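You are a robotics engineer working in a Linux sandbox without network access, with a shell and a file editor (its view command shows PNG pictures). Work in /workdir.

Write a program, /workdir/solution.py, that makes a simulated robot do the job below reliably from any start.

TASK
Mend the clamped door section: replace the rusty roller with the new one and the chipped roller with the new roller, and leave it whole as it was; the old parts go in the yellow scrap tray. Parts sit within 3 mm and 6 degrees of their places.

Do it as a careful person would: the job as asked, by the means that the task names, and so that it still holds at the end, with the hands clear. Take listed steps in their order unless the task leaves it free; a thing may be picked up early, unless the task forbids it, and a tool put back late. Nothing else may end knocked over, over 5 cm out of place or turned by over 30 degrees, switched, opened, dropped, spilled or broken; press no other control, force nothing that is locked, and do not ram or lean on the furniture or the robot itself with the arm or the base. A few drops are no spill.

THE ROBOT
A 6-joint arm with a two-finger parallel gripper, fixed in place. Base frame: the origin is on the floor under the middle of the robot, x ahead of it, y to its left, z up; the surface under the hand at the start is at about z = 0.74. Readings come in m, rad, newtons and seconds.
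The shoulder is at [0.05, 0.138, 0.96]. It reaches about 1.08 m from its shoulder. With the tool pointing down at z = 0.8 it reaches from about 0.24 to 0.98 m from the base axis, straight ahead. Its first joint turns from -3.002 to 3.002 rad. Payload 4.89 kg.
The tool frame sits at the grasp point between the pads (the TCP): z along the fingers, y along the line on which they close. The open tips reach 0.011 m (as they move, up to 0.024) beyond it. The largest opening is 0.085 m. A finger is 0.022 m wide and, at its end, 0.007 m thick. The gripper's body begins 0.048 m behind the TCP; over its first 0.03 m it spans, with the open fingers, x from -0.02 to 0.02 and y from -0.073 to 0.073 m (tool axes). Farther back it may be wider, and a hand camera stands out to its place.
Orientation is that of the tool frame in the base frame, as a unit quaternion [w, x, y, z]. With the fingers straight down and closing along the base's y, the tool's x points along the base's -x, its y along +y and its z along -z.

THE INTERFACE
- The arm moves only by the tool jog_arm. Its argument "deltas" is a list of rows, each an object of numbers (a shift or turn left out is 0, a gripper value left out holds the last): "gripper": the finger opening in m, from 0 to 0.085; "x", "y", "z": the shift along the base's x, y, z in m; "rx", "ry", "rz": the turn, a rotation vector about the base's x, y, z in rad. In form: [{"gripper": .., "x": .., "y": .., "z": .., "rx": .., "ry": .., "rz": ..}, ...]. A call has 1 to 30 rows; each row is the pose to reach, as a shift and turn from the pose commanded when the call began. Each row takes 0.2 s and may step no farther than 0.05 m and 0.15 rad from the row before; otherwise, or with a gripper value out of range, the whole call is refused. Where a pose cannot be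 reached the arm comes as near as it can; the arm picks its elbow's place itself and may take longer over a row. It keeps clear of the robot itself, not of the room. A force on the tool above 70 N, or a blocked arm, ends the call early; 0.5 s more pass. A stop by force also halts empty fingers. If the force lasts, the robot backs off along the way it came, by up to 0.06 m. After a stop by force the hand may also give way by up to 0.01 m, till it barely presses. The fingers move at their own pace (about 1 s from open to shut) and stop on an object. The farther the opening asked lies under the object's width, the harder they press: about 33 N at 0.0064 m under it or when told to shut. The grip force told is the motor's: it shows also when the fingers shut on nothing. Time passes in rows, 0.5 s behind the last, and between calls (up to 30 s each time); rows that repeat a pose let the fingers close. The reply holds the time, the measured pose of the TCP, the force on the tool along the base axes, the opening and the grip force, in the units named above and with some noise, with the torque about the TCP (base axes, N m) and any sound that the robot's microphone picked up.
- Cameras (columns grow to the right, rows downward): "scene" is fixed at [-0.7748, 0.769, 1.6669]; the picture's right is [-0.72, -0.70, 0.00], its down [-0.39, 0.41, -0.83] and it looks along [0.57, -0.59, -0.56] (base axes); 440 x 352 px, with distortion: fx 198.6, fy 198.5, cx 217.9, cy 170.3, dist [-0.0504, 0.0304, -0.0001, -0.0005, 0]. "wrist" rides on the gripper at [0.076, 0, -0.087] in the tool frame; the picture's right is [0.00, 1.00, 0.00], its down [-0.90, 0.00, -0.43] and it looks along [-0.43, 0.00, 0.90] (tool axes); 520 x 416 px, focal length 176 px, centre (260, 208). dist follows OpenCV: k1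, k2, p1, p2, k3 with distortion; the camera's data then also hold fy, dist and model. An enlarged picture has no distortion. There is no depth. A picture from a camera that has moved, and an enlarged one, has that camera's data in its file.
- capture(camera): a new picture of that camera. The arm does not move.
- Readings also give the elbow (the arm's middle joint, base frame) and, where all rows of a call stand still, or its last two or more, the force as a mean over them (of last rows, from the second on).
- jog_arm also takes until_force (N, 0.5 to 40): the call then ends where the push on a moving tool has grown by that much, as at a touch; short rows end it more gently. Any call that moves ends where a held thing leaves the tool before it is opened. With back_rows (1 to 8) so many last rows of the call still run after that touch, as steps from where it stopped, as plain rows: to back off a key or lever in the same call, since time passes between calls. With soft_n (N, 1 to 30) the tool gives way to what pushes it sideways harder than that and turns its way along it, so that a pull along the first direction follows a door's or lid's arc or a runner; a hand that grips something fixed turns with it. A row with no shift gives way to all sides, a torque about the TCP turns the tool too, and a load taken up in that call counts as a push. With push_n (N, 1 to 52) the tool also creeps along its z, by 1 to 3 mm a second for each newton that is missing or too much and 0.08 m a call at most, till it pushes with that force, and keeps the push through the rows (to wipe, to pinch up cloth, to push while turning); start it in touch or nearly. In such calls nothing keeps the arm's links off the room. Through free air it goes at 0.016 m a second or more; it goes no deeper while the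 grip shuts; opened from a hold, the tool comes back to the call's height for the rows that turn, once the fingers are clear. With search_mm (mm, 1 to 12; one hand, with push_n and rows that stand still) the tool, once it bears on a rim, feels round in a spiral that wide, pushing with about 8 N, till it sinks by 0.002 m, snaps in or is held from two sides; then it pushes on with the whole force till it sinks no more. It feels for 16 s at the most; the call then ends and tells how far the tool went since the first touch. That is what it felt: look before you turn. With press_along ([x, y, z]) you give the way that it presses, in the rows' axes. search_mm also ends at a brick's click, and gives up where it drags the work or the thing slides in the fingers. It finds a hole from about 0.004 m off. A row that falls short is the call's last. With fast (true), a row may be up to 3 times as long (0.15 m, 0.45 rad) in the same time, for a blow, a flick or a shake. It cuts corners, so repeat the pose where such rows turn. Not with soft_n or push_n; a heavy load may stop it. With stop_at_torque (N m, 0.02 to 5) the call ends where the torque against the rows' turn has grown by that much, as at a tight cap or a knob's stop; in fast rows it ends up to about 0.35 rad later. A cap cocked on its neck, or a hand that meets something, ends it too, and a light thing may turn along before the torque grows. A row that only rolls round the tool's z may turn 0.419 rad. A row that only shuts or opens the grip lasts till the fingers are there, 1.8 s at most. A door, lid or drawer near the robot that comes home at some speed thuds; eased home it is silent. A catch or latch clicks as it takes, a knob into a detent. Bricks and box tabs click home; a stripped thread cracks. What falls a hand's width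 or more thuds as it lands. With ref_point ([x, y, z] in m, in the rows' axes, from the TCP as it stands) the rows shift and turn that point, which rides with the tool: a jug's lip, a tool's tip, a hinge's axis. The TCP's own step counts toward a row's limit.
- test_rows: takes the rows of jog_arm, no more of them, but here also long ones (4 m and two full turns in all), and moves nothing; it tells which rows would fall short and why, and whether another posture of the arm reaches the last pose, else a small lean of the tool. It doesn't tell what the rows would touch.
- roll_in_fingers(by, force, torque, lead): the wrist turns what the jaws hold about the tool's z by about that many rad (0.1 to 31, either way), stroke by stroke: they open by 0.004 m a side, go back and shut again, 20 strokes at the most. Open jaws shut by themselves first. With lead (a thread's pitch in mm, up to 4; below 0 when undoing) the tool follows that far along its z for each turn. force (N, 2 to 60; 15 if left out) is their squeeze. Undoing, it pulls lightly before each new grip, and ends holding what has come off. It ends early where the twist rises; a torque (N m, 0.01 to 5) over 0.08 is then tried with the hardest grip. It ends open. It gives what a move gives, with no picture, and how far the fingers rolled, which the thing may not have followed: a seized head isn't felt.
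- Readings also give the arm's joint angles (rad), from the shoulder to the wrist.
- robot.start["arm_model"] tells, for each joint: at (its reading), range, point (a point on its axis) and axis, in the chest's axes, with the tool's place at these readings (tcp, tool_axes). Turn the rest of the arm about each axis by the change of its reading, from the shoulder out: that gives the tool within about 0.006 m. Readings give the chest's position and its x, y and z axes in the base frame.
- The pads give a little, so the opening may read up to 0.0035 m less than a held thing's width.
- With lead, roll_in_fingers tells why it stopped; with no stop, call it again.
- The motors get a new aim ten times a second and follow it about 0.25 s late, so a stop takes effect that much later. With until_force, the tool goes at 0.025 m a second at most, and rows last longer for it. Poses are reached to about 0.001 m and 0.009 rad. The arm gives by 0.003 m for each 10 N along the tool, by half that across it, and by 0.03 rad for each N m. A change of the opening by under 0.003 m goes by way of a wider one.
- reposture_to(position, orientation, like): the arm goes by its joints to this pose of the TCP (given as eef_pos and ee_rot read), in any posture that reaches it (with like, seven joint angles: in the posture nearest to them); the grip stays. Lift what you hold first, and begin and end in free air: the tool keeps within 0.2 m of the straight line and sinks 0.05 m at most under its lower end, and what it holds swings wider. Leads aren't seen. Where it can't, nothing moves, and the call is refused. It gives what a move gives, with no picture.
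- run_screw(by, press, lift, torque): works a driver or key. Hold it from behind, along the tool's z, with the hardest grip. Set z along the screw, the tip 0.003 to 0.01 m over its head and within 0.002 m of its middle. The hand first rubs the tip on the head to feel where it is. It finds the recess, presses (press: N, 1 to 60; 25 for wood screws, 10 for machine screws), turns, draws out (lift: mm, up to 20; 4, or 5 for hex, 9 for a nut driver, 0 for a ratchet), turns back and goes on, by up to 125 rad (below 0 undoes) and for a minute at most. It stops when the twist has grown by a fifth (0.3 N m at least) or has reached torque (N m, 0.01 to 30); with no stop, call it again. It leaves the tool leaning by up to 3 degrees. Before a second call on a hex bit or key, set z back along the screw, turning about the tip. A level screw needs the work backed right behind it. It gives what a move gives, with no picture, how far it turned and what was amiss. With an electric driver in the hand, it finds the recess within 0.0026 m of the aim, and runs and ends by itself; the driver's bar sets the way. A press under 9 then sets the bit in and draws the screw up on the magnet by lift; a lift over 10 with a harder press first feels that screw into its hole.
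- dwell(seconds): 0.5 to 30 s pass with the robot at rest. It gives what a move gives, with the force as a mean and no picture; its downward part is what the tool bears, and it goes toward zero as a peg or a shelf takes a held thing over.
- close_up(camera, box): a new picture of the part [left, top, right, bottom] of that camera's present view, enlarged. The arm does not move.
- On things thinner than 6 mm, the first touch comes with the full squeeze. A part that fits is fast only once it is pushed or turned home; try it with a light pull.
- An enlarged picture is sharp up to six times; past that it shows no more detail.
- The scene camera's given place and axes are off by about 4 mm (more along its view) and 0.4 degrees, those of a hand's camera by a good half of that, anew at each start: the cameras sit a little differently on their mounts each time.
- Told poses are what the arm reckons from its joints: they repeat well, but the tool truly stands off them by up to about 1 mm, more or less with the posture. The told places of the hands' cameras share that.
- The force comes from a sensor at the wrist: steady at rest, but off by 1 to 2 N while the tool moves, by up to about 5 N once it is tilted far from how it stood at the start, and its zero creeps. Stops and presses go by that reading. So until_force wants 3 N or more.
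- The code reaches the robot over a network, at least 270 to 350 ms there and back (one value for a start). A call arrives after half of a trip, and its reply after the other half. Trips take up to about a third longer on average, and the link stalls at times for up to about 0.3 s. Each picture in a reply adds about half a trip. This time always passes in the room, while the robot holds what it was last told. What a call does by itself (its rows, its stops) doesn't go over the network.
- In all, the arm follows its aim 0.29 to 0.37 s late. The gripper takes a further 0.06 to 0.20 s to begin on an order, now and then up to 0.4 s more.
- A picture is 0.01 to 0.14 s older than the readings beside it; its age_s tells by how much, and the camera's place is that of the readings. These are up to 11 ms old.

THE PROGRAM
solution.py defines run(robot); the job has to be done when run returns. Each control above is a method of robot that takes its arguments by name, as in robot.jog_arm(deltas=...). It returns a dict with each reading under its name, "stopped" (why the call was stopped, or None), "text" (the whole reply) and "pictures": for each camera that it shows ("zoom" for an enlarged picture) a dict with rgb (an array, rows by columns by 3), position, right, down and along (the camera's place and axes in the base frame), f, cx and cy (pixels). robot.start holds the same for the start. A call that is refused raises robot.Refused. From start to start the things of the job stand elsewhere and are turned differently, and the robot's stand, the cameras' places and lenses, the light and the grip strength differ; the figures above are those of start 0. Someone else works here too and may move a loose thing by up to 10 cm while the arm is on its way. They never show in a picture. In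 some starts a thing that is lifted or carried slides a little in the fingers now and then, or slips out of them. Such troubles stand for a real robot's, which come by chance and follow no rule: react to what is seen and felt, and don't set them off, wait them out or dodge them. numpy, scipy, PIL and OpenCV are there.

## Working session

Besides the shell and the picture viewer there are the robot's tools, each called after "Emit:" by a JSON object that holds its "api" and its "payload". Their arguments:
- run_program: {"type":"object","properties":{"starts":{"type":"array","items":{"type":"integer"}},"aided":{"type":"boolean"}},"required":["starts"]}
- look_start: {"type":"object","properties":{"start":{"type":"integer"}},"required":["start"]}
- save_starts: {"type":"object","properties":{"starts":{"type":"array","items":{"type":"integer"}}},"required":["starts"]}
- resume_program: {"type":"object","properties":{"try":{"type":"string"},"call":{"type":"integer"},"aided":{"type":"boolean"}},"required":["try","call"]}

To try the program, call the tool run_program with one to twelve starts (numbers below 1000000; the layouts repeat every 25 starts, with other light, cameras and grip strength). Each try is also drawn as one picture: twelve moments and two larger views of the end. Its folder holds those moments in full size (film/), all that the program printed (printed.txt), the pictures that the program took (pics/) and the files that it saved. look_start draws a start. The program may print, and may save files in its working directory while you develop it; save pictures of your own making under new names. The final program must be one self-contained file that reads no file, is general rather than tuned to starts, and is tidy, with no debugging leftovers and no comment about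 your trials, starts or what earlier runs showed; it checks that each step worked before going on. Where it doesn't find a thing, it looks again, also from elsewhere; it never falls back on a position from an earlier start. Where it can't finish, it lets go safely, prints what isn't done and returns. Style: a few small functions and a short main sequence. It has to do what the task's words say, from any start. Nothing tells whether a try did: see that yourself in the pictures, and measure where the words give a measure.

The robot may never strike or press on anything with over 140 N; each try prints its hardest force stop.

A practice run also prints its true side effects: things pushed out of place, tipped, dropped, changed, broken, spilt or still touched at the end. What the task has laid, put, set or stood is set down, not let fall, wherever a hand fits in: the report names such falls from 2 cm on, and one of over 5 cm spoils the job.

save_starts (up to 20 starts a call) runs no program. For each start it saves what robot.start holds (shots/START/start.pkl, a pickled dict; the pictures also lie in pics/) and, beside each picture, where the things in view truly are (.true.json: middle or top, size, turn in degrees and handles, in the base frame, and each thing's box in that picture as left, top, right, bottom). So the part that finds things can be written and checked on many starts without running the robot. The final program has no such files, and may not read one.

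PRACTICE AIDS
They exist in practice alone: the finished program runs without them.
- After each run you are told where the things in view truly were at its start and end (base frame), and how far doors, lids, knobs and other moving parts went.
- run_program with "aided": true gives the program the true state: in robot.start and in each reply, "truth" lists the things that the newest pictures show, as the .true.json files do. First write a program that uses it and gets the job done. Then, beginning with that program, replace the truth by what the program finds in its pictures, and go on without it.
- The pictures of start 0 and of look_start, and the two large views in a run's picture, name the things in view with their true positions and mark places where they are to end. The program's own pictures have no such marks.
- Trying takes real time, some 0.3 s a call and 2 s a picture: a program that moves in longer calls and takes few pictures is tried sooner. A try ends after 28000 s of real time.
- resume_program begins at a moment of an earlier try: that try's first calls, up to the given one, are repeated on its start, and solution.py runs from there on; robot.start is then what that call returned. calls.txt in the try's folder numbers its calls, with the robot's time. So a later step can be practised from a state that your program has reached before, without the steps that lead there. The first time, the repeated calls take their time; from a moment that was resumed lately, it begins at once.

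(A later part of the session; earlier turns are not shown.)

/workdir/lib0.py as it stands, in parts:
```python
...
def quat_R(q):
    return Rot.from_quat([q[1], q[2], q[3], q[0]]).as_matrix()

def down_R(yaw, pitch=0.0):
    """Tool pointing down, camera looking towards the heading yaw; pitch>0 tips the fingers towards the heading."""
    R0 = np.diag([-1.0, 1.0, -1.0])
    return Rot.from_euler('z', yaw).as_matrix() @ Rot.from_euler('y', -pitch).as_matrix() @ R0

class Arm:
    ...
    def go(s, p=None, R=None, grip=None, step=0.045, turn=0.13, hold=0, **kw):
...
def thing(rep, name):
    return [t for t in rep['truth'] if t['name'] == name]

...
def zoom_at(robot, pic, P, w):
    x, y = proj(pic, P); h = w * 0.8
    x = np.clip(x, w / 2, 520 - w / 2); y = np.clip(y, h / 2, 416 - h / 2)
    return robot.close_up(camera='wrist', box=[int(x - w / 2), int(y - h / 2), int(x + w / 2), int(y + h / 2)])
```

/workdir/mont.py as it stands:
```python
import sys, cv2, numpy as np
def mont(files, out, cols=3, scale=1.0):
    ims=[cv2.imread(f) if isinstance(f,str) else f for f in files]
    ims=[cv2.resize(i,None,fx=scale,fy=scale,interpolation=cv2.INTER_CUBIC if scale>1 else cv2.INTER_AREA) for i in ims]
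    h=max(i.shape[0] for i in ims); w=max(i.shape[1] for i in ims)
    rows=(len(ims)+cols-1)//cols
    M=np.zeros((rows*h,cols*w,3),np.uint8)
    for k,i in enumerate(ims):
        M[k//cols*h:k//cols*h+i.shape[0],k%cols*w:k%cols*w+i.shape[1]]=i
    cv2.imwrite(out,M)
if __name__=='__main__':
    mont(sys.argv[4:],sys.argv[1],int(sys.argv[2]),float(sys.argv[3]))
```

View /workdir/v/m.png

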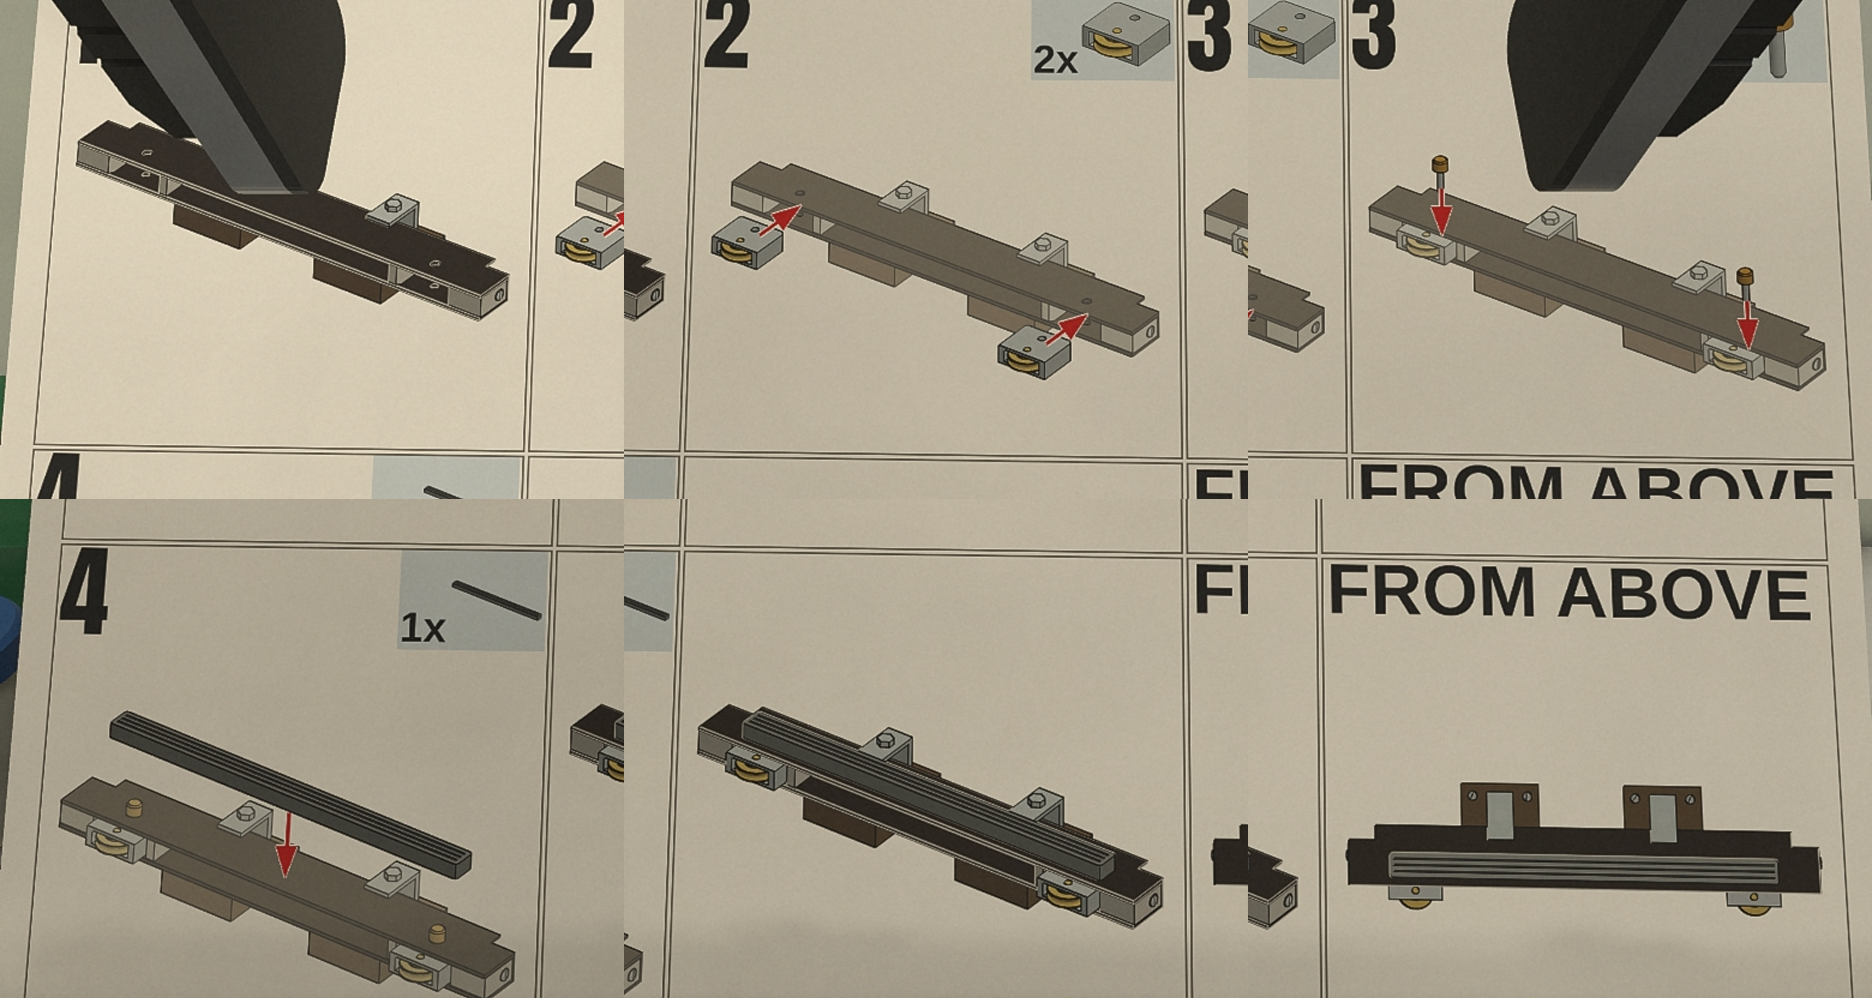

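View /workdir/v/m2.png

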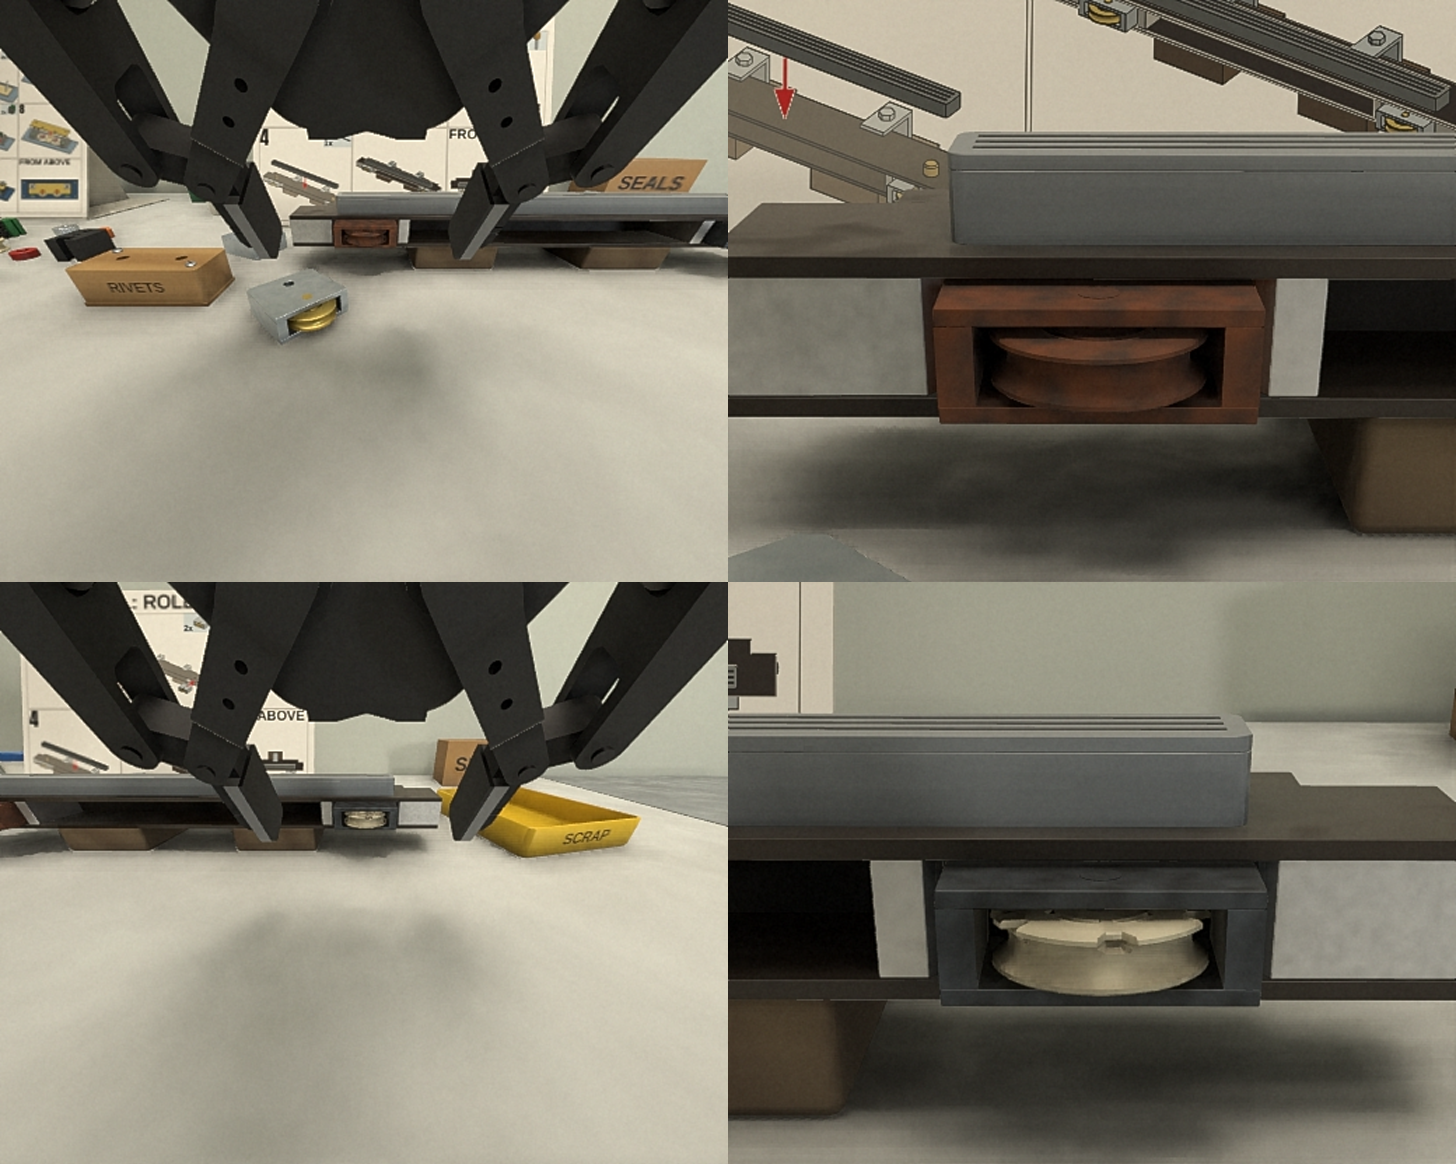

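```bash
cd /workdir; cat >> lib0.py <<'E'

def show(tag, r):
    print(tag, 'p', r['eef_pos'], 'F', r['force'], 'T', r['torque'], 'w', r['gripper_width'], 'g', r['finger_force'], r['stopped'], [l for l in r['text'].split('\n') if 'sound' in l.lower()])
E
cat > ex.py <<'E'
def run(robot):
    a = Arm(robot)
    st = thing(robot.start, 'cover strip')[0]
    c = np.array(st['centre']); yaw = np.radians(st['yaw'])
    u = np.array([np.cos(yaw), np.sin(yaw), 0]); v = np.array([-u[1], u[0], 0]); z = np.array([0, 0, 1.])
    r = a.go(c + 0.08 * z, down_R(yaw), grip=0.0)
    show('hover', a.go(c + 0.04 * z, hold=2))
    r = a.go(c + 0.02 * z, step=0.001, until_force=4); show('touch', r); print(r['text'])
    show('hover', a.go(c + 0.05 * z, hold=2))
    a.go(grip=0.045)
    show('down', a.go(c + 0.019 * z, hold=2))
    show('shut', a.go(grip=0.0, hold=3))
    robot.capture(camera='wrist')
    for k in range(1, 7):
        show('lift', a.go(c + (0.019 + 0.002 * k) * z, hold=2))
    show('lift', a.go(c + 0.05 * z, hold=2))
    robot.capture(camera='wrist')
    show('carry', a.go(c + 0.05 * z - 0.2 * v + 0.1 * u, step=0.03))
    show('lower', a.go(c - 0.025 * z - 0.2 * v + 0.1 * u, step=0.02))
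    show('lower', a.go(c - 0.04 * z - 0.2 * v + 0.1 * u, step=0.002, until_force=4))
    show('open', a.go(grip=0.045))
    a.go(a.p + 0.12 * z)
    for s in (-1, 1):
        a.go(c + s * 0.165 * u + 0.06 * z, down_R(yaw + np.pi / 2), grip=0.06)
        r = robot.capture(camera='wrist'); pic = r['pictures']['wrist']
        r = zoom_at(robot, pic, c + s * 0.165 * u - 0.01 * v, 100)
        print([t for t in r['truth'] if 'rivet' in t['name'] or 'strip' in t['name'] or 'door' in t['name']])
E
cat lib0.py ex.py > solution.py
```

```text
(no output)
```

Emit:
{"api": "run_program", "payload": {"starts": [0], "aided": true}}

```text
start 0: the program ran to its end; ended at 46 s after 27 calls; force stops 0; side effects: none; picture: runs/006_start0/film.png
truly, at the start (base frame, m): new roller middle [0.463, 0.593, 0.749], turned -2.0 degrees; new roller middle [0.496, 0.736, 0.749], turned 108.0 degrees; cover strip middle [0.675, 0.506, 0.799], turned -45.0 degrees; rusty roller middle [0.551, 0.615, 0.777], turned -45.0 degrees; yellow scrap tray top [0.966, 0.304, 0.744], turned -31.0 degrees
truly, at the end (base frame, m): new roller middle [0.463, 0.593, 0.749], turned -2.0 degrees; new roller middle [0.496, 0.736, 0.749], turned 108.0 degrees; push rivet middle [0.792, 0.389, 0.784], turned -45.0 degrees; cover strip middle [0.605, 0.294, 0.747], turned -45.0 degrees; chipped roller middle [0.785, 0.381, 0.777], turned -45.0 degrees; yellow scrap tray top [0.966, 0.304, 0.744], turned -31.0 degrees; chipped roller wheel middle [0.775, 0.372, 0.777], turned to 0.0 degrees (shut 0.0, open 360.0); yellow scrap tray middle [0.966, 0.304, 0.755], turned -31.0 degrees; leaflet middle [0.744, 0.737, 0.875], turned -46.0 degrees; seal box middle [1.216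, 0.467, 0.782], turned -49.0 degrees
truly, parts that move: rusty roller wheel turns from 0 (shut) to 360 (open) degrees: 0 at the start, 0 to 0 on the way, 0 at the end; new roller wheel turns from 0 (shut) to 360 (open) degrees: 0 at the start, 0 to 0 on the way, 0 at the end; new roller wheel turns from 0 (shut) to 360 (open) degrees: 0 at the start, 0 to 0 on the way, 0 at the end; new roller wheel turns from 0 (shut) to 360 (open) degrees: 0 at the start, 0 to 0 on the way, 0 at the end; chipped roller wheel turns from 0 (shut) to 360 (open) degrees: 0 at the start, 0 to 0 on the way, 0 at the end
l's z of: [1.745, -4.363]
chest position: [0.0, -0.0002, 0.96]
chest axes: [[1.0, 0.0, 0.0], [0.0, 1.0, 0.0], [0.0, 0.0, 1.0]]
stopped in row 13: the force on the tool changed by as much as was asked; the commanded pose now lies on the row's line, as far along as the tool got
hover p [0.6753, 0.5062, 0.8488] F [0.3, 0.2, -0.4] T [-0.02, 0.04, 0.0] w 0.0 g 23.9 None []
down p [0.6751, 0.5061, 0.8177] F [0.3, 0.2, -0.2] T [-0.04, 0.05, 0.02] w 0.0449 g 0.1 None []
shut p [0.6749, 0.5058, 0.8178] F [-1.4, -1.3, 0.2] T [-0.06, 0.09, 0.01] w 0.0239 g 32.9 None []
lift p [0.6749, 0.5058, 0.8178] F [0.3, 0.3, -5.0] T [-0.08, 0.07, 0.02] w 0.0239 g 32.6 None []
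lift p [0.6749, 0.5059, 0.8218] F [0.2, 0.2, -1.3] T [-0.03, 0.04, 0.0] w 0.0239 g 33.0 None []
lift p [0.6745, 0.5059, 0.8234] F [0.5, -0.3, -1.3] T [0.05, 0.06, -0.02] w 0.0239 g 32.9 None []
lift p [0.6748, 0.5059, 0.8258] F [0.3, 0.0, -1.0] T [0.0, 0.04, 0.0] w 0.0239 g 32.6 None []
lift p [0.6749, 0.5058, 0.8275] F [0.2, -0.2, -1.6] T [0.02, 0.03, 0.0] w 0.0239 g 32.8 None []
lift p [0.675, 0.5059, 0.8292] F [0.5, 0.1, -1.4] T [-0.01, 0.07, -0.01] w 0.0239 g 32.9 None []
lift p [0.675, 0.5061, 0.8487] F [0.2, -0.1, -1.3] T [0.01, 0.02, 0.02] w 0.0239 g 32.8 None []
carry p [0.6044, 0.2935, 0.8484] F [0.7, 0.2, -1.1] T [-0.05, 0.1, 0.01] w 0.0239 g 33.2 None []
lower p [0.6047, 0.2938, 0.7742] F [0.1, -0.2, -0.7] T [0.05, 0.02, 0.03] w 0.0239 g 33.0 None []
stopped: stopped in row 7: the force on the tool changed by as much as was asked; the commanded pose now lies on the row's line, as far along as the tool got
lower p [0.6046, 0.2941, 0.7658] F [0.1, -0.1, 0.1] T [-0.01, 0.0, 0.02] w 0.0239 g 32.8 stopped in row 7: the force on the tool changed by as much as was asked; the commanded pose now lies on the row's line, as far along as the tool got []
open p [0.6046, 0.2941, 0.7658] F [-0.1, 0.0, -0.1] T [0.02, 0.0, 0.03] w 0.0453 g 0.0 None []
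[{'name': 'push rivet', 'centre': [0.559, 0.622, 0.784], 'size': [0.014, 0.014, 0.037], 'yaw': -45.0, 'tilt': 0, 'foot_top_z': [0.766, 0.803]}, {'name': 'cover strip', 'centre': [0.605, 0.294, 0.747], 'size': [0.38, 0.024, 0.014], 'yaw': -45.0, 'tilt': 0, 'foot_top_z': [0.74, 0.754]}]
[{'name': 'push rivet', 'centre': [0.792, 0.389, 0.784], 'size': [0.014, 0.014, 0.037], 'yaw': -45.0, 'tilt': 0, 'foot_top_z': [0.766, 0.803]}, {'name': 'cover strip', 'centre': [0.605, 0.294, 0.747], 'size': [0.38, 0.024, 0.014], 'yaw': -45.0, 'tilt': 0, 'foot_top_z': [0.74, 0.754]}]
```

```bash
cd /workdir; head -c 1800 runs/006_start0/printed.txt; python3 mont.py v/m.png 3 1.2 $(ls runs/006_start0/pics/*.png | tail -n +3)
```

```text
hover p [0.6751, 0.5062, 0.8388] F [0.4, -0.2, -0.6] T [0.03, 0.08, 0.0] w 0.0 g 24.0 None []
stopped: stopped in row 13: the force on the tool changed by as much as was asked; the commanded pose now lies on the row's line, as far along as the tool got
touch p [0.6748, 0.5063, 0.8304] F [0.8, 0.1, 0.5] T [-0.01, 0.09, 0.02] w 0.0 g 23.2 stopped in row 13: the force on the tool changed by as much as was asked; the commanded pose now lies on the row's line, as far along as the tool got []
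clock: 7.5
eef_pos: [0.6748, 0.5063, 0.8304]
ee_rot: [-0.001, 0.383, 0.924, 0.0]
force: [0.8, 0.1, 0.5]
torque: [-0.01, 0.09, 0.02]
gripper_width: 0.0
finger_force: 23.2
joint angles: [0.52, 0.878, 0.0, 1.108, 1.984, 1.571, 1.304]
elbow: [0.3409, 0.1679, 1.231]
joints allow a turn about the tool's z of: [1.745, -4.363]
chest position: [0.0, -0.0002, 0.96]
chest axes: [[1.0, 0.0, 0.0], [0.0, 1.0, 0.0], [0.0, 0.0, 1.0]]
stopped in row 13: the force on the tool changed by as much as was asked; the commanded pose now lies on the row's line, as far along as the tool got
hover p [0.6753, 0.5062, 0.8488] F [0.3, 0.2, -0.4] T [-0.02, 0.04, 0.0] w 0.0 g 23.9 None []
down p [0.6751, 0.5061, 0.8177] F [0.3, 0.2, -0.2] T [-0.04, 0.05, 0.02] w 0.0449 g 0.1 None []
shut p [0.6749, 0.5058, 0.8178] F [-1.4, -1.3, 0.2] T [-0.06, 0.09, 0.01] w 0.0239 g 32.9 None []
lift p [0.6749, 0.5058, 0.8178] F [0.3, 0.3, -5.0] T [-0.08, 0.07, 0.02] w 0.0239 g 32.6 None []
lift p [0.6749, 0.5059, 0.8218] F [0.2, 0.2, -1.3] T [-0.03, 0.04, 0.0] w 0.0239 g 33.0 None []
lift p [0.6745, 0.5059, 0.8234] F [0.5, -0.3, -1.3] T [0.05, 0.06, -0.02] w 0.0239 g 32.9 None []
lift p [0.6748, 0.5059, 0.8258] F [0.3, 0.0, -1.0] T [0.0, 0.04, 0.0] w 0.0239 g 32.6 None []
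lift p [0.6749, 0.5058, 0.8275] F [0.2, -0.2, -1.6] T [0.02, 0.
```

View /workdir/v/m.png

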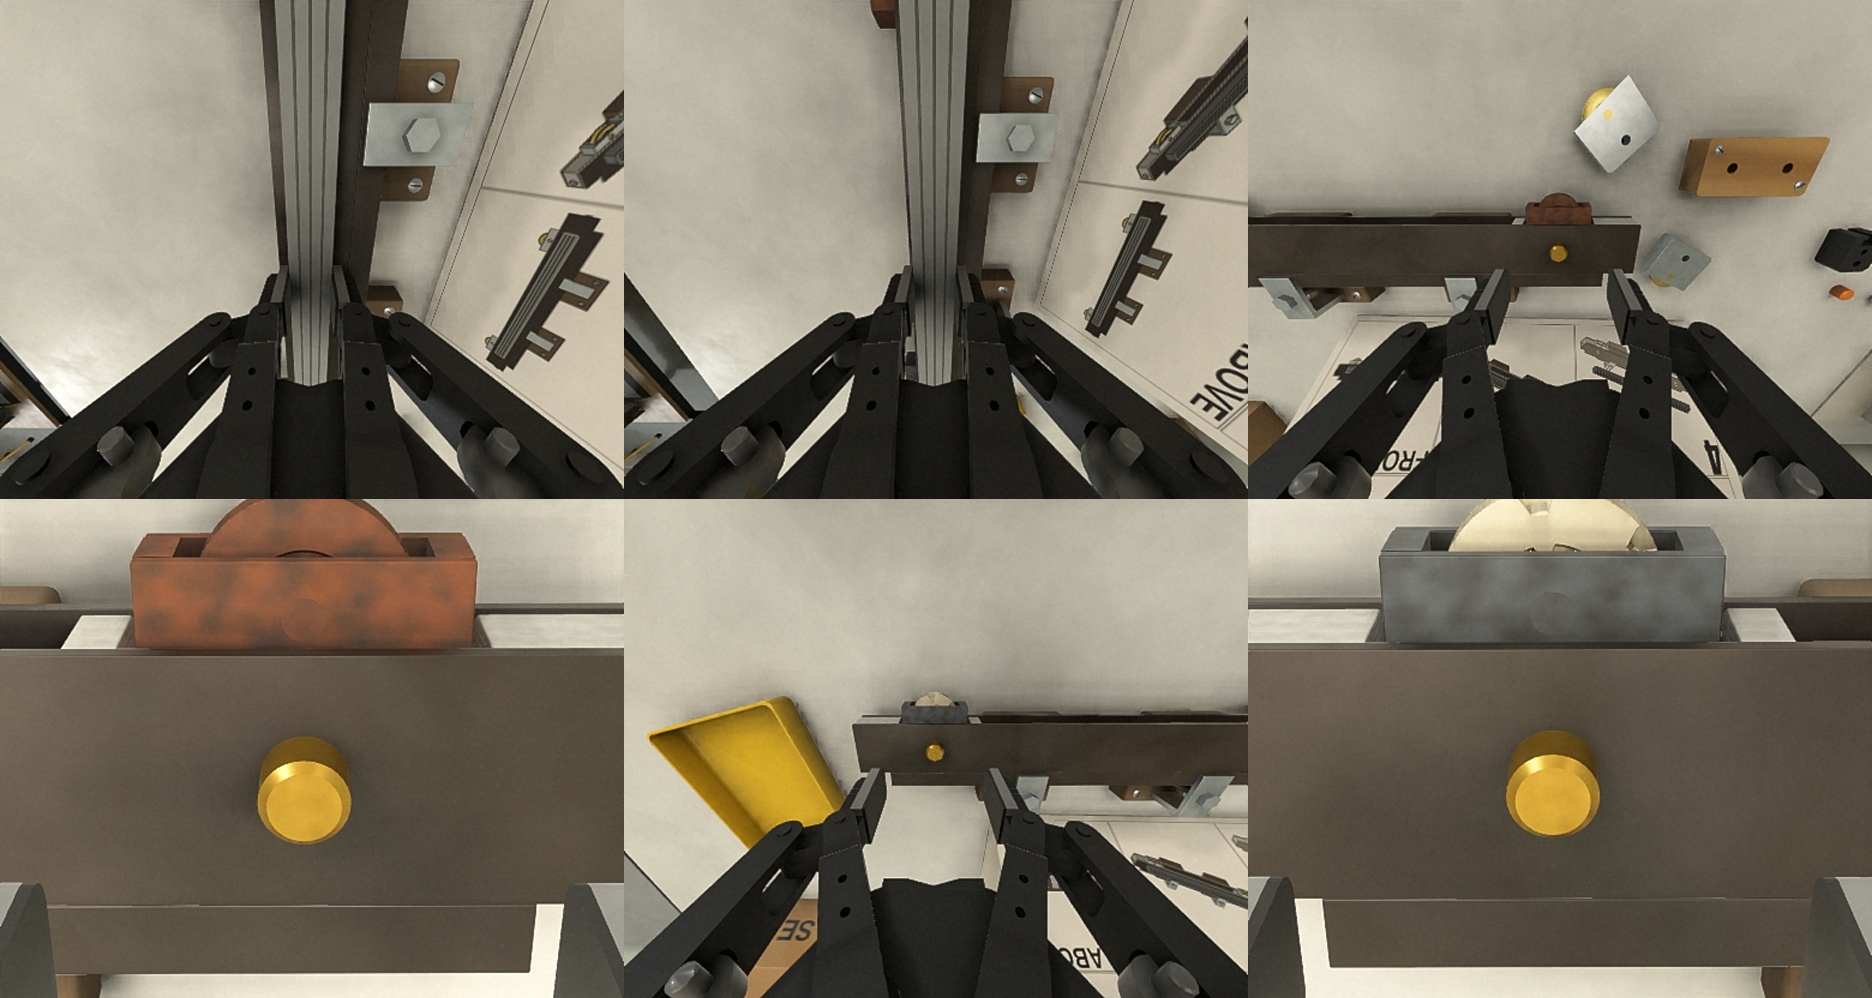

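```bash
cd /workdir; cat > tools.py <<'E'
import json, cv2, numpy as np
def load(path):
    d=json.load(open(path.replace('.png','.json')))
    d={k:(np.array(v) if isinstance(v,list) else v) for k,v in d.items()}
    d['rgb']=cv2.imread(path)[:,:,::-1].copy()
    return d
def proj(pic, P):
    d = np.asarray(P, float) - pic['position']
    zz = d @ pic['along']
    return np.stack([pic['cx'] + pic['f'] * (d @ pic['right']) / zz, pic['cy'] + pic['f'] * (d @ pic['down']) / zz], -1)
def ortho(pic,o,a,b,ra,rb,res,grid=None):
    A=np.arange(ra[0],ra[1],res); B=np.arange(rb[1],rb[0],-res)
    P=np.array(o)+A[None,:,None]*np.array(a)+B[:,None,None]*np.array(b)
    m=proj(pic,P).astype(np.float32)
    im=cv2.remap(pic['rgb'][:,:,::-1].copy(),m[...,0],m[...,1],cv2.INTER_CUBIC)
    if grid:
        for g in np.arange(np.ceil(ra[0]/grid),ra[1]/grid):
            x=int(round((g*grid-ra[0])/res)); cv2.line(im,(x,0),(x,8),(0,0,255),1); cv2.putText(im,'%d'%round(g*grid*1000),(x-12,20),0,0.35,(0,0,255),1)
            for h in np.arange(np.ceil(rb[0]/grid),rb[1]/grid):
                y=int(round((rb[1]-h*grid)/res)); cv2.circle(im,(x,y),1,(0,255,0),-1)
        for g in np.arange(np.ceil(rb[0]/grid),rb[1]/grid):
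            y=int(round((rb[1]-g*grid)/res)); cv2.line(im,(0,y),(8,y),(0,0,255),1); cv2.putText(im,'%d'%round(g*grid*1000),(10,y+4),0,0.35,(0,0,255),1)
    return im
def ray(pic,px):
    d=pic['along']+pic['right']*(px[0]-pic['cx'])/pic['f']+pic['down']*(px[1]-pic['cy'])/pic['f']
    return d/np.linalg.norm(d)
def tri(obs):
    A=np.zeros((3,3));b=np.zeros(3)
    for pic,px in obs:
        d=ray(pic,px);M=np.eye(3)-np.outer(d,d);A+=M;b+=M@pic['position']
    return np.linalg.solve(A,b)
U0=np.array([1,-1,0])/2**.5; V0=np.array([1,1,0])/2**.5; Z=np.array([0,0,1.]); C0=np.array([0.6753,0.5056,0])
E
ls runs/006_start0/pics/*.png; python3 - <<'E'
from tools import *
from mont import mont
import glob
fs=sorted(glob.glob('runs/006_start0/pics/*.png'))
p=load(fs[4]); q=load(fs[5]); s=load('runs/005_start0/pics/014_wrist.png')
ims=[ortho(p,C0+0.765*Z,U0,V0,(-0.42,-0.12),(-0.17,0.05),0.00035,0.02),
ortho(q,C0+0.792*Z,U0,V0,(-0.21,-0.12),(-0.04,0.026),0.000105,0.005),
ortho(load('runs/005_start0/pics/015_zoom.png'),C0-0.02*V0,U0,Z,(-0.21,-0.12),(0.75,0.816),0.000105,0.005),
ortho(load('runs/004_start0/pics/009_wrist.png'),C0+0.792*Z,U0,V0,(-0.26,0.26),(-0.19,0.19),0.0006,0.02)]
mont(ims,'v/m.png',2)
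E
```

```text
runs/006_start0/pics/000_scene.png
runs/006_start0/pics/000_wrist.png
runs/006_start0/pics/010_wrist.png
runs/006_start0/pics/020_wrist.png
runs/006_start0/pics/029_wrist.png
runs/006_start0/pics/030_zoom.png
runs/006_start0/pics/032_wrist.png
runs/006_start0/pics/033_zoom.png
```

View /workdir/v/m.png

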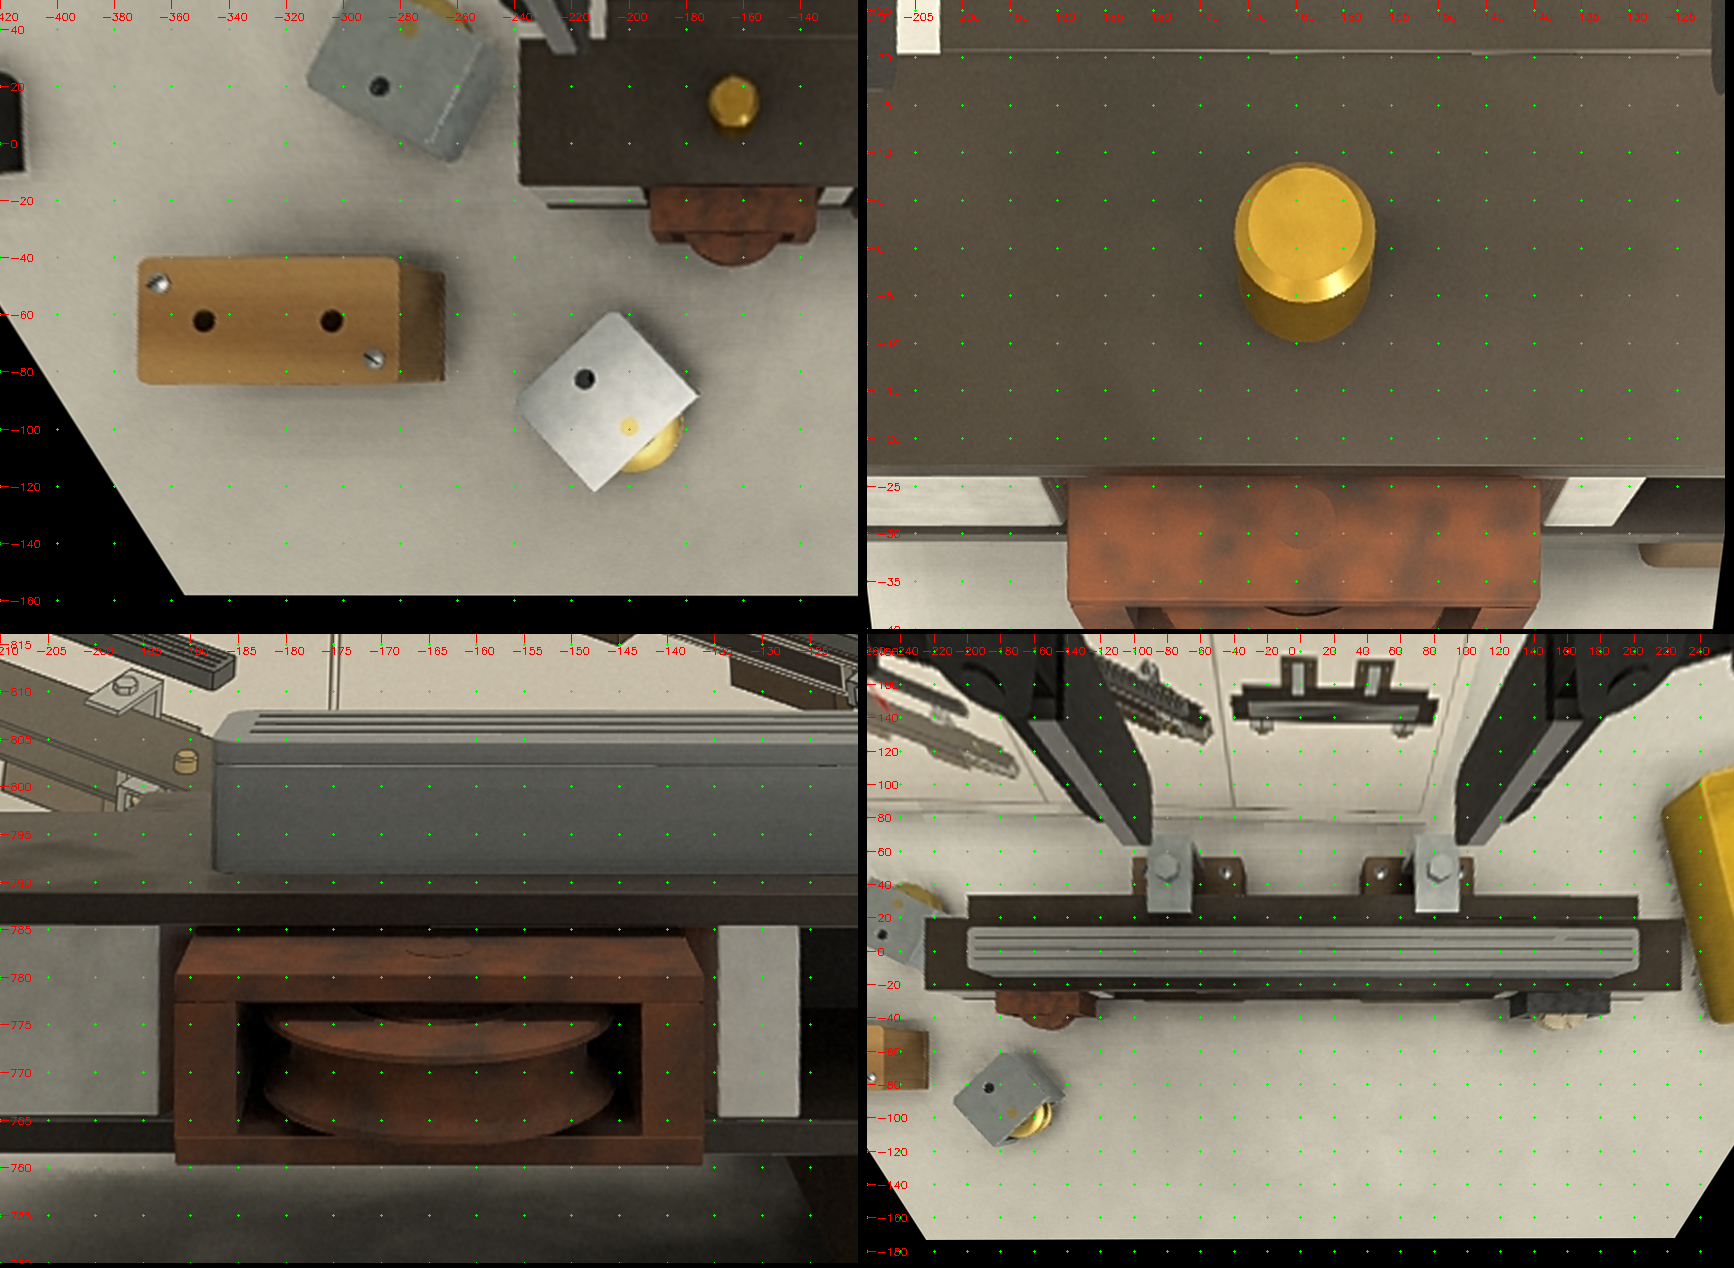

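```bash
cd /workdir; python3 - <<'E'
import pickle, numpy as np
from lib0 import quat_R
np.set_printoptions(precision=4,suppress=True)
for i in range(0,25,2):
    d=pickle.load(open(f'shots/{i}/start.pkl','rb')); w=d['pictures']['wrist']; R=quat_R(d['ee_rot'])
    print(i,R.T@(w['position']-d['eef_pos']),R.T@w['along'],R.T@w['right'],w['f'],w['cx'],w['cy'],w['rgb'].shape,w.get('dist'))
from tools import *
import glob
def holes(pic,P,n=2):
    x,y=proj(pic,P).astype(int); g=pic['rgb'][y-22:y+22,x-50:x+50].astype(float).mean(2)
    m=(g<45).astype(np.uint8); k,lab,st,ce=cv2.connectedComponentsWithStats(m)
    return [(ce[j]+[x-50,y-22],st[j,4]) for j in range(1,k)]
P=C0-0.325*U0-0.062*V0+0.765*Z
for f in ['runs/006_start0/pics/029_wrist.png','runs/004_start0/pics/013_wrist.png','runs/004_start0/pics/002_wrist.png']:
    print(holes(load(f),P))
E
```

```text
0 [ 0.0758 -0.0003 -0.0878] [-0.431   0.0006  0.9024] [ 0.      1.     -0.0006] 175.5 260.0 208.0 (416, 520, 3) None
2 [ 0.0761  0.0004 -0.0881] [-0.4296  0.0021  0.903 ] [ 0.0008  1.     -0.0018] 175.5 260.0 208.0 (416, 520, 3) None
4 [ 0.075  -0.0002 -0.0879] [-0.4278  0.0013  0.9039] [ 0.0013  1.     -0.0008] 175.5 260.0 208.0 (416, 520, 3) None
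6 [ 0.0749  0.     -0.0879] [-0.4304  0.0004  0.9027] [-0.0014  1.     -0.0012] 175.5 260.0 208.0 (416, 520, 3) None
8 [ 0.0759 -0.0007 -0.0879] [-0.4318  0.0011  0.902 ] [ 0.0009  1.     -0.0009] 175.5 260.0 208.0 (416, 520, 3) None
10 [ 0.0752  0.0003 -0.0879] [-0.4295 -0.      0.903 ] [0.0012 1.     0.0005] 175.5 260.0 208.0 (416, 520, 3) None
12 [ 0.0759  0.0005 -0.0878] [-0.4319  0.0023  0.9019] [ 0.0009  1.     -0.0022] 175.5 260.0 208.0 (416, 520, 3) None
14 [ 0.0763 -0.     -0.0872] [-0.4311  0.0006  0.9023] [-0.001   1.     -0.0011] 175.5 260.0 208.0 (416, 520, 3) None
16 [ 0.0749  0.0002 -0.0879] [-0.4298  0.0011  0.903 ] [-0.0014  1.     -0.0018] 175.5 260.0 208.0 (416, 520, 3) None
18 [ 0.076  -0.0001 -0.0876] [-0.4313  0.0016  0.9022] [ 0.0019  1.     -0.0008] 175.5 260.0 208.0 (416, 520, 3) None
20 [ 0.0753  0.0005 -0.0883] [-0.4325  0.0014  0.9017] [ 0.0004  1.     -0.0013] 175.5 260.0 208.0 (416, 520, 3) None
22 [ 0.0765 -0.0003 -0.088 ] [-0.4292 -0.0002  0.9032] [0.0009 1.     0.0007] 175.5 260.0 208.0 (416, 520, 3) None
24 [ 0.0751 -0.0001 -0.0878] [-0.4313 -0.0019  0.9022] [-0.0003  1.      0.002 ] 175.5 260.0 208.0 (416, 520, 3) None
[(array([394.5, 125.5]), np.int32(2)), (array([403.3462, 139.5962]), np.int32(52)), (array([449.3529, 139.6667]), np.int32(51)), (array([463., 153.]), np.int32(1)), (array([461., 154.]), np.int32(1))]
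[(array([389.5, 124.5]), np.int32(2)), (array([397.766, 138.234]), np.int32(47)), (array([441.6   , 138.2889]), np.int32(45)), (array([453., 152.]), np.int32(1))]
[(array([428.   , 126.875]), np.int32(8)), (array([452.2857, 127.    ]), np.int32(7)), (array([477.15, 145.2 ]), np.int32(20)), (array([467.5   , 145.5714]), np.int32(14))]
```

```bash
cd /workdir; python3 - <<'E'
from tools import *
np.set_printoptions(precision=4,suppress=True)
a=load('runs/006_start0/pics/029_wrist.png'); b=load('runs/004_start0/pics/013_wrist.png'); c=load('runs/004_start0/pics/002_wrist.png')
for o in ([(a,(403.35,139.6)),(b,(397.77,138.23)),(c,(428,126.9))],[(a,(449.35,139.67)),(b,(441.6,138.29)),(c,(452.29,127))]):
    P=tri(o)-C0; print(P@U0,P@V0,P[2])
E
cat > ex.py <<'E'
def run(robot):
    a = Arm(robot)
    c = np.array([0.6753, 0.5056, 0]); yaw = np.radians(-45)
    u = np.array([np.cos(yaw), np.sin(yaw), 0]); v = np.array([-u[1], u[0], 0]); z = np.array([0, 0, 1.])
    def at(a_, b_, c_): return c + a_ * u + b_ * v + c_ * z
    R = down_R(yaw + np.pi / 2)
    a.go(at(-0.165, 0, 0.87), R, grip=0.035)
    show('down', a.go(at(-0.165, 0, 0.8185), hold=2))
    show('shut', a.go(grip=0.0, hold=3))
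    pic = robot.capture(camera='wrist')['pictures']['wrist']
    for k in (1, 2, 3, 4, 6, 8, 12, 20, 30):
        show('lift', a.go(at(-0.165, 0, 0.8185 + k * 0.001), hold=2))
    a.go(at(-0.165, 0, 0.86))
    pic = robot.capture(camera='wrist')['pictures']['wrist']
    zoom_at(robot, pic, a.p - 0.03 * z, 87)
    a.go(at(-0.30, -0.062, 0.86))
    pic = robot.capture(camera='wrist')['pictures']['wrist']
    r = zoom_at(robot, pic, a.p - 0.05 * z, 120)
    print([t for t in r['truth'] if 'rivet' in t['name']])
    a.go(at(-0.32, -0.062, 0.86), down_R(yaw - np.pi / 2 + 0.3))
    pic = robot.capture(camera='wrist')['pictures']['wrist']
    r = zoom_at(robot, pic, a.p - 0.05 * z, 120)
    a.go(at(-0.32, -0.062, 0.86), down_R(yaw + 0.0))
    pic = robot.capture(camera='wrist')['pictures']['wrist']
    r = zoom_at(robot, pic, a.p - 0.05 * z, 120)
E
cat lib0.py ex.py > solution.py; cat runs/006_start0/calls.txt | tail -8
```

```text
-0.3011414634484027 -0.06254769273467929 0.7682979186362342
-0.34380027456676154 -0.06258437661144188 0.7693219978584432
20 35.4 s jog_arm
21 37.0 s jog_arm
22 40.5 s jog_arm
23 40.9 s capture
24 41.4 s close_up
25 44.2 s jog_arm
26 44.6 s capture
27 45.1 s close_up
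```

Emit:
{"api": "resume_program", "payload": {"try": "runs/006_start0", "call": 22, "aided": true}}

```text
start 0: the program ran to its end; ended at 78 s after 25 calls; force stops 0; side effects: wr rivet is still touched; picture: runs/007_start0/film.png
truly, at the start (base frame, m): new roller middle [0.463, 0.593, 0.749], turned -2.0 degrees; new roller middle [0.496, 0.736, 0.749], turned 108.0 degrees; cover strip middle [0.675, 0.506, 0.799], turned -45.0 degrees; rusty roller middle [0.551, 0.615, 0.777], turned -45.0 degrees; yellow scrap tray top [0.966, 0.304, 0.744], turned -31.0 degrees
truly, at the end (base frame, m): new roller middle [0.463, 0.593, 0.749], turned -2.0 degrees; new roller middle [0.496, 0.736, 0.749], turned 108.0 degrees; push rivet middle [0.405, 0.688, 0.826], turned -135.0 degrees; cover strip middle [0.605, 0.294, 0.747], turned -45.0 degrees; yellow scrap tray top [0.966, 0.304, 0.744], turned -31.0 degrees; new roller wheel middle [0.509, 0.74, 0.749], turned to 0.0 degrees (shut 0.0, open 360.0); end block middle [0.361, 0.849, 0.752], turned -42.0 degrees; side plate middle [0.227, 0.87, 0.751], turned -45.0 degrees; knurled nut middle [0.344, 0.963, 0.746], turned -45.0 degrees; grooved wheel middle [0.274, 0.939, 0.746], turned -45.0 degrees; grease tub middle [0.552, 0.962, 0.775], turned -33.0 degrees; leaflet middle [0.744, 0.737, 0.875], turned -46.0 degrees; sweeper brush middle [0.29, 1.011, 0.751], turned -49.0 degrees; shim box middle [0.7, 1.011, 0.762], turned -50.0 degrees
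truly, parts that move: rusty roller wheel turns from 0 (shut) to 360 (open) degrees: 0 at the start, 0 to 0 on the way, 0 at the end; new roller wheel turns from 0 (shut) to 360 (open) degrees: 0 at the start, 0 to 0 on the way, 0 at the end; new roller wheel turns from 0 (shut) to 360 (open) degrees: 0 at the start, 0 to 0 on the way, 0 at the end; new roller wheel turns from 0 (shut) to 360 (open) degrees: 0 at the start, 0 to 0 on the way, 0 at the end
down p [0.5596, 0.6221, 0.8189] F [0.3, 0.1, -0.1] T [-0.01, 0.05, 0.0] w 0.0352 g 0.1 None []
shut p [0.5592, 0.6226, 0.8191] F [-1.2, 1.7, 0.2] T [0.05, 0.13, 0.0] w 0.014 g 33.2 None []
lift p [0.5592, 0.6226, 0.8191] F [-1.2, 1.6, 0.1] T [0.08, 0.13, 0.0] w 0.014 g 32.7 None []
lift p [0.5591, 0.6226, 0.8191] F [0.0, 0.1, -2.6] T [0.06, 0.06, 0.0] w 0.014 g 33.5 None []
lift p [0.5591, 0.6226, 0.8191] F [0.4, -0.1, -5.8] T [0.01, 0.07, -0.01] w 0.014 g 32.7 None []
lift p [0.5588, 0.6224, 0.8225] F [0.8, -0.3, -0.2] T [0.05, 0.11, 0.01] w 0.014 g 33.0 None []
lift p [0.5585, 0.6223, 0.824] F [0.5, 0.0, -0.7] T [0.01, 0.08, 0.0] w 0.014 g 33.3 None []
lift p [0.5584, 0.6223, 0.8263] F [0.4, -0.3, -0.8] T [0.06, 0.04, 0.0] w 0.014 g 33.0 None []
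lift p [0.5585, 0.6224, 0.8303] F [0.2, -0.1, -0.4] T [0.01, 0.03, -0.01] w 0.014 g 32.6 None []
lift p [0.5586, 0.6224, 0.8382] F [0.4, 0.1, -0.6] T [-0.01, 0.06, -0.01] w 0.014 g 32.6 None []
lift p [0.5584, 0.6222, 0.8485] F [0.0, 0.2, -0.9] T [-0.02, -0.01, 0.0] w 0.014 g 32.7 None []
[{'name': 'push rivet', 'centre': [0.419, 0.674, 0.825], 'size': [0.014, 0.014, 0.037], 'yaw': -45.0, 'tilt': 0, 'foot_top_z': [0.807, 0.844]}]
```

```bash
cd /workdir; ls runs/007_start0/pics/*.png; python3 mont.py v/m.png 4 0.9 $(ls runs/007_start0/pics/*.png | tail -n 8)
```

```text
runs/007_start0/pics/034_wrist.png
runs/007_start0/pics/047_wrist.png
runs/007_start0/pics/048_zoom.png
runs/007_start0/pics/051_wrist.png
runs/007_start0/pics/052_zoom.png
runs/007_start0/pics/055_wrist.png
runs/007_start0/pics/056_zoom.png
runs/007_start0/pics/058_wrist.png
runs/007_start0/pics/059_zoom.png
```

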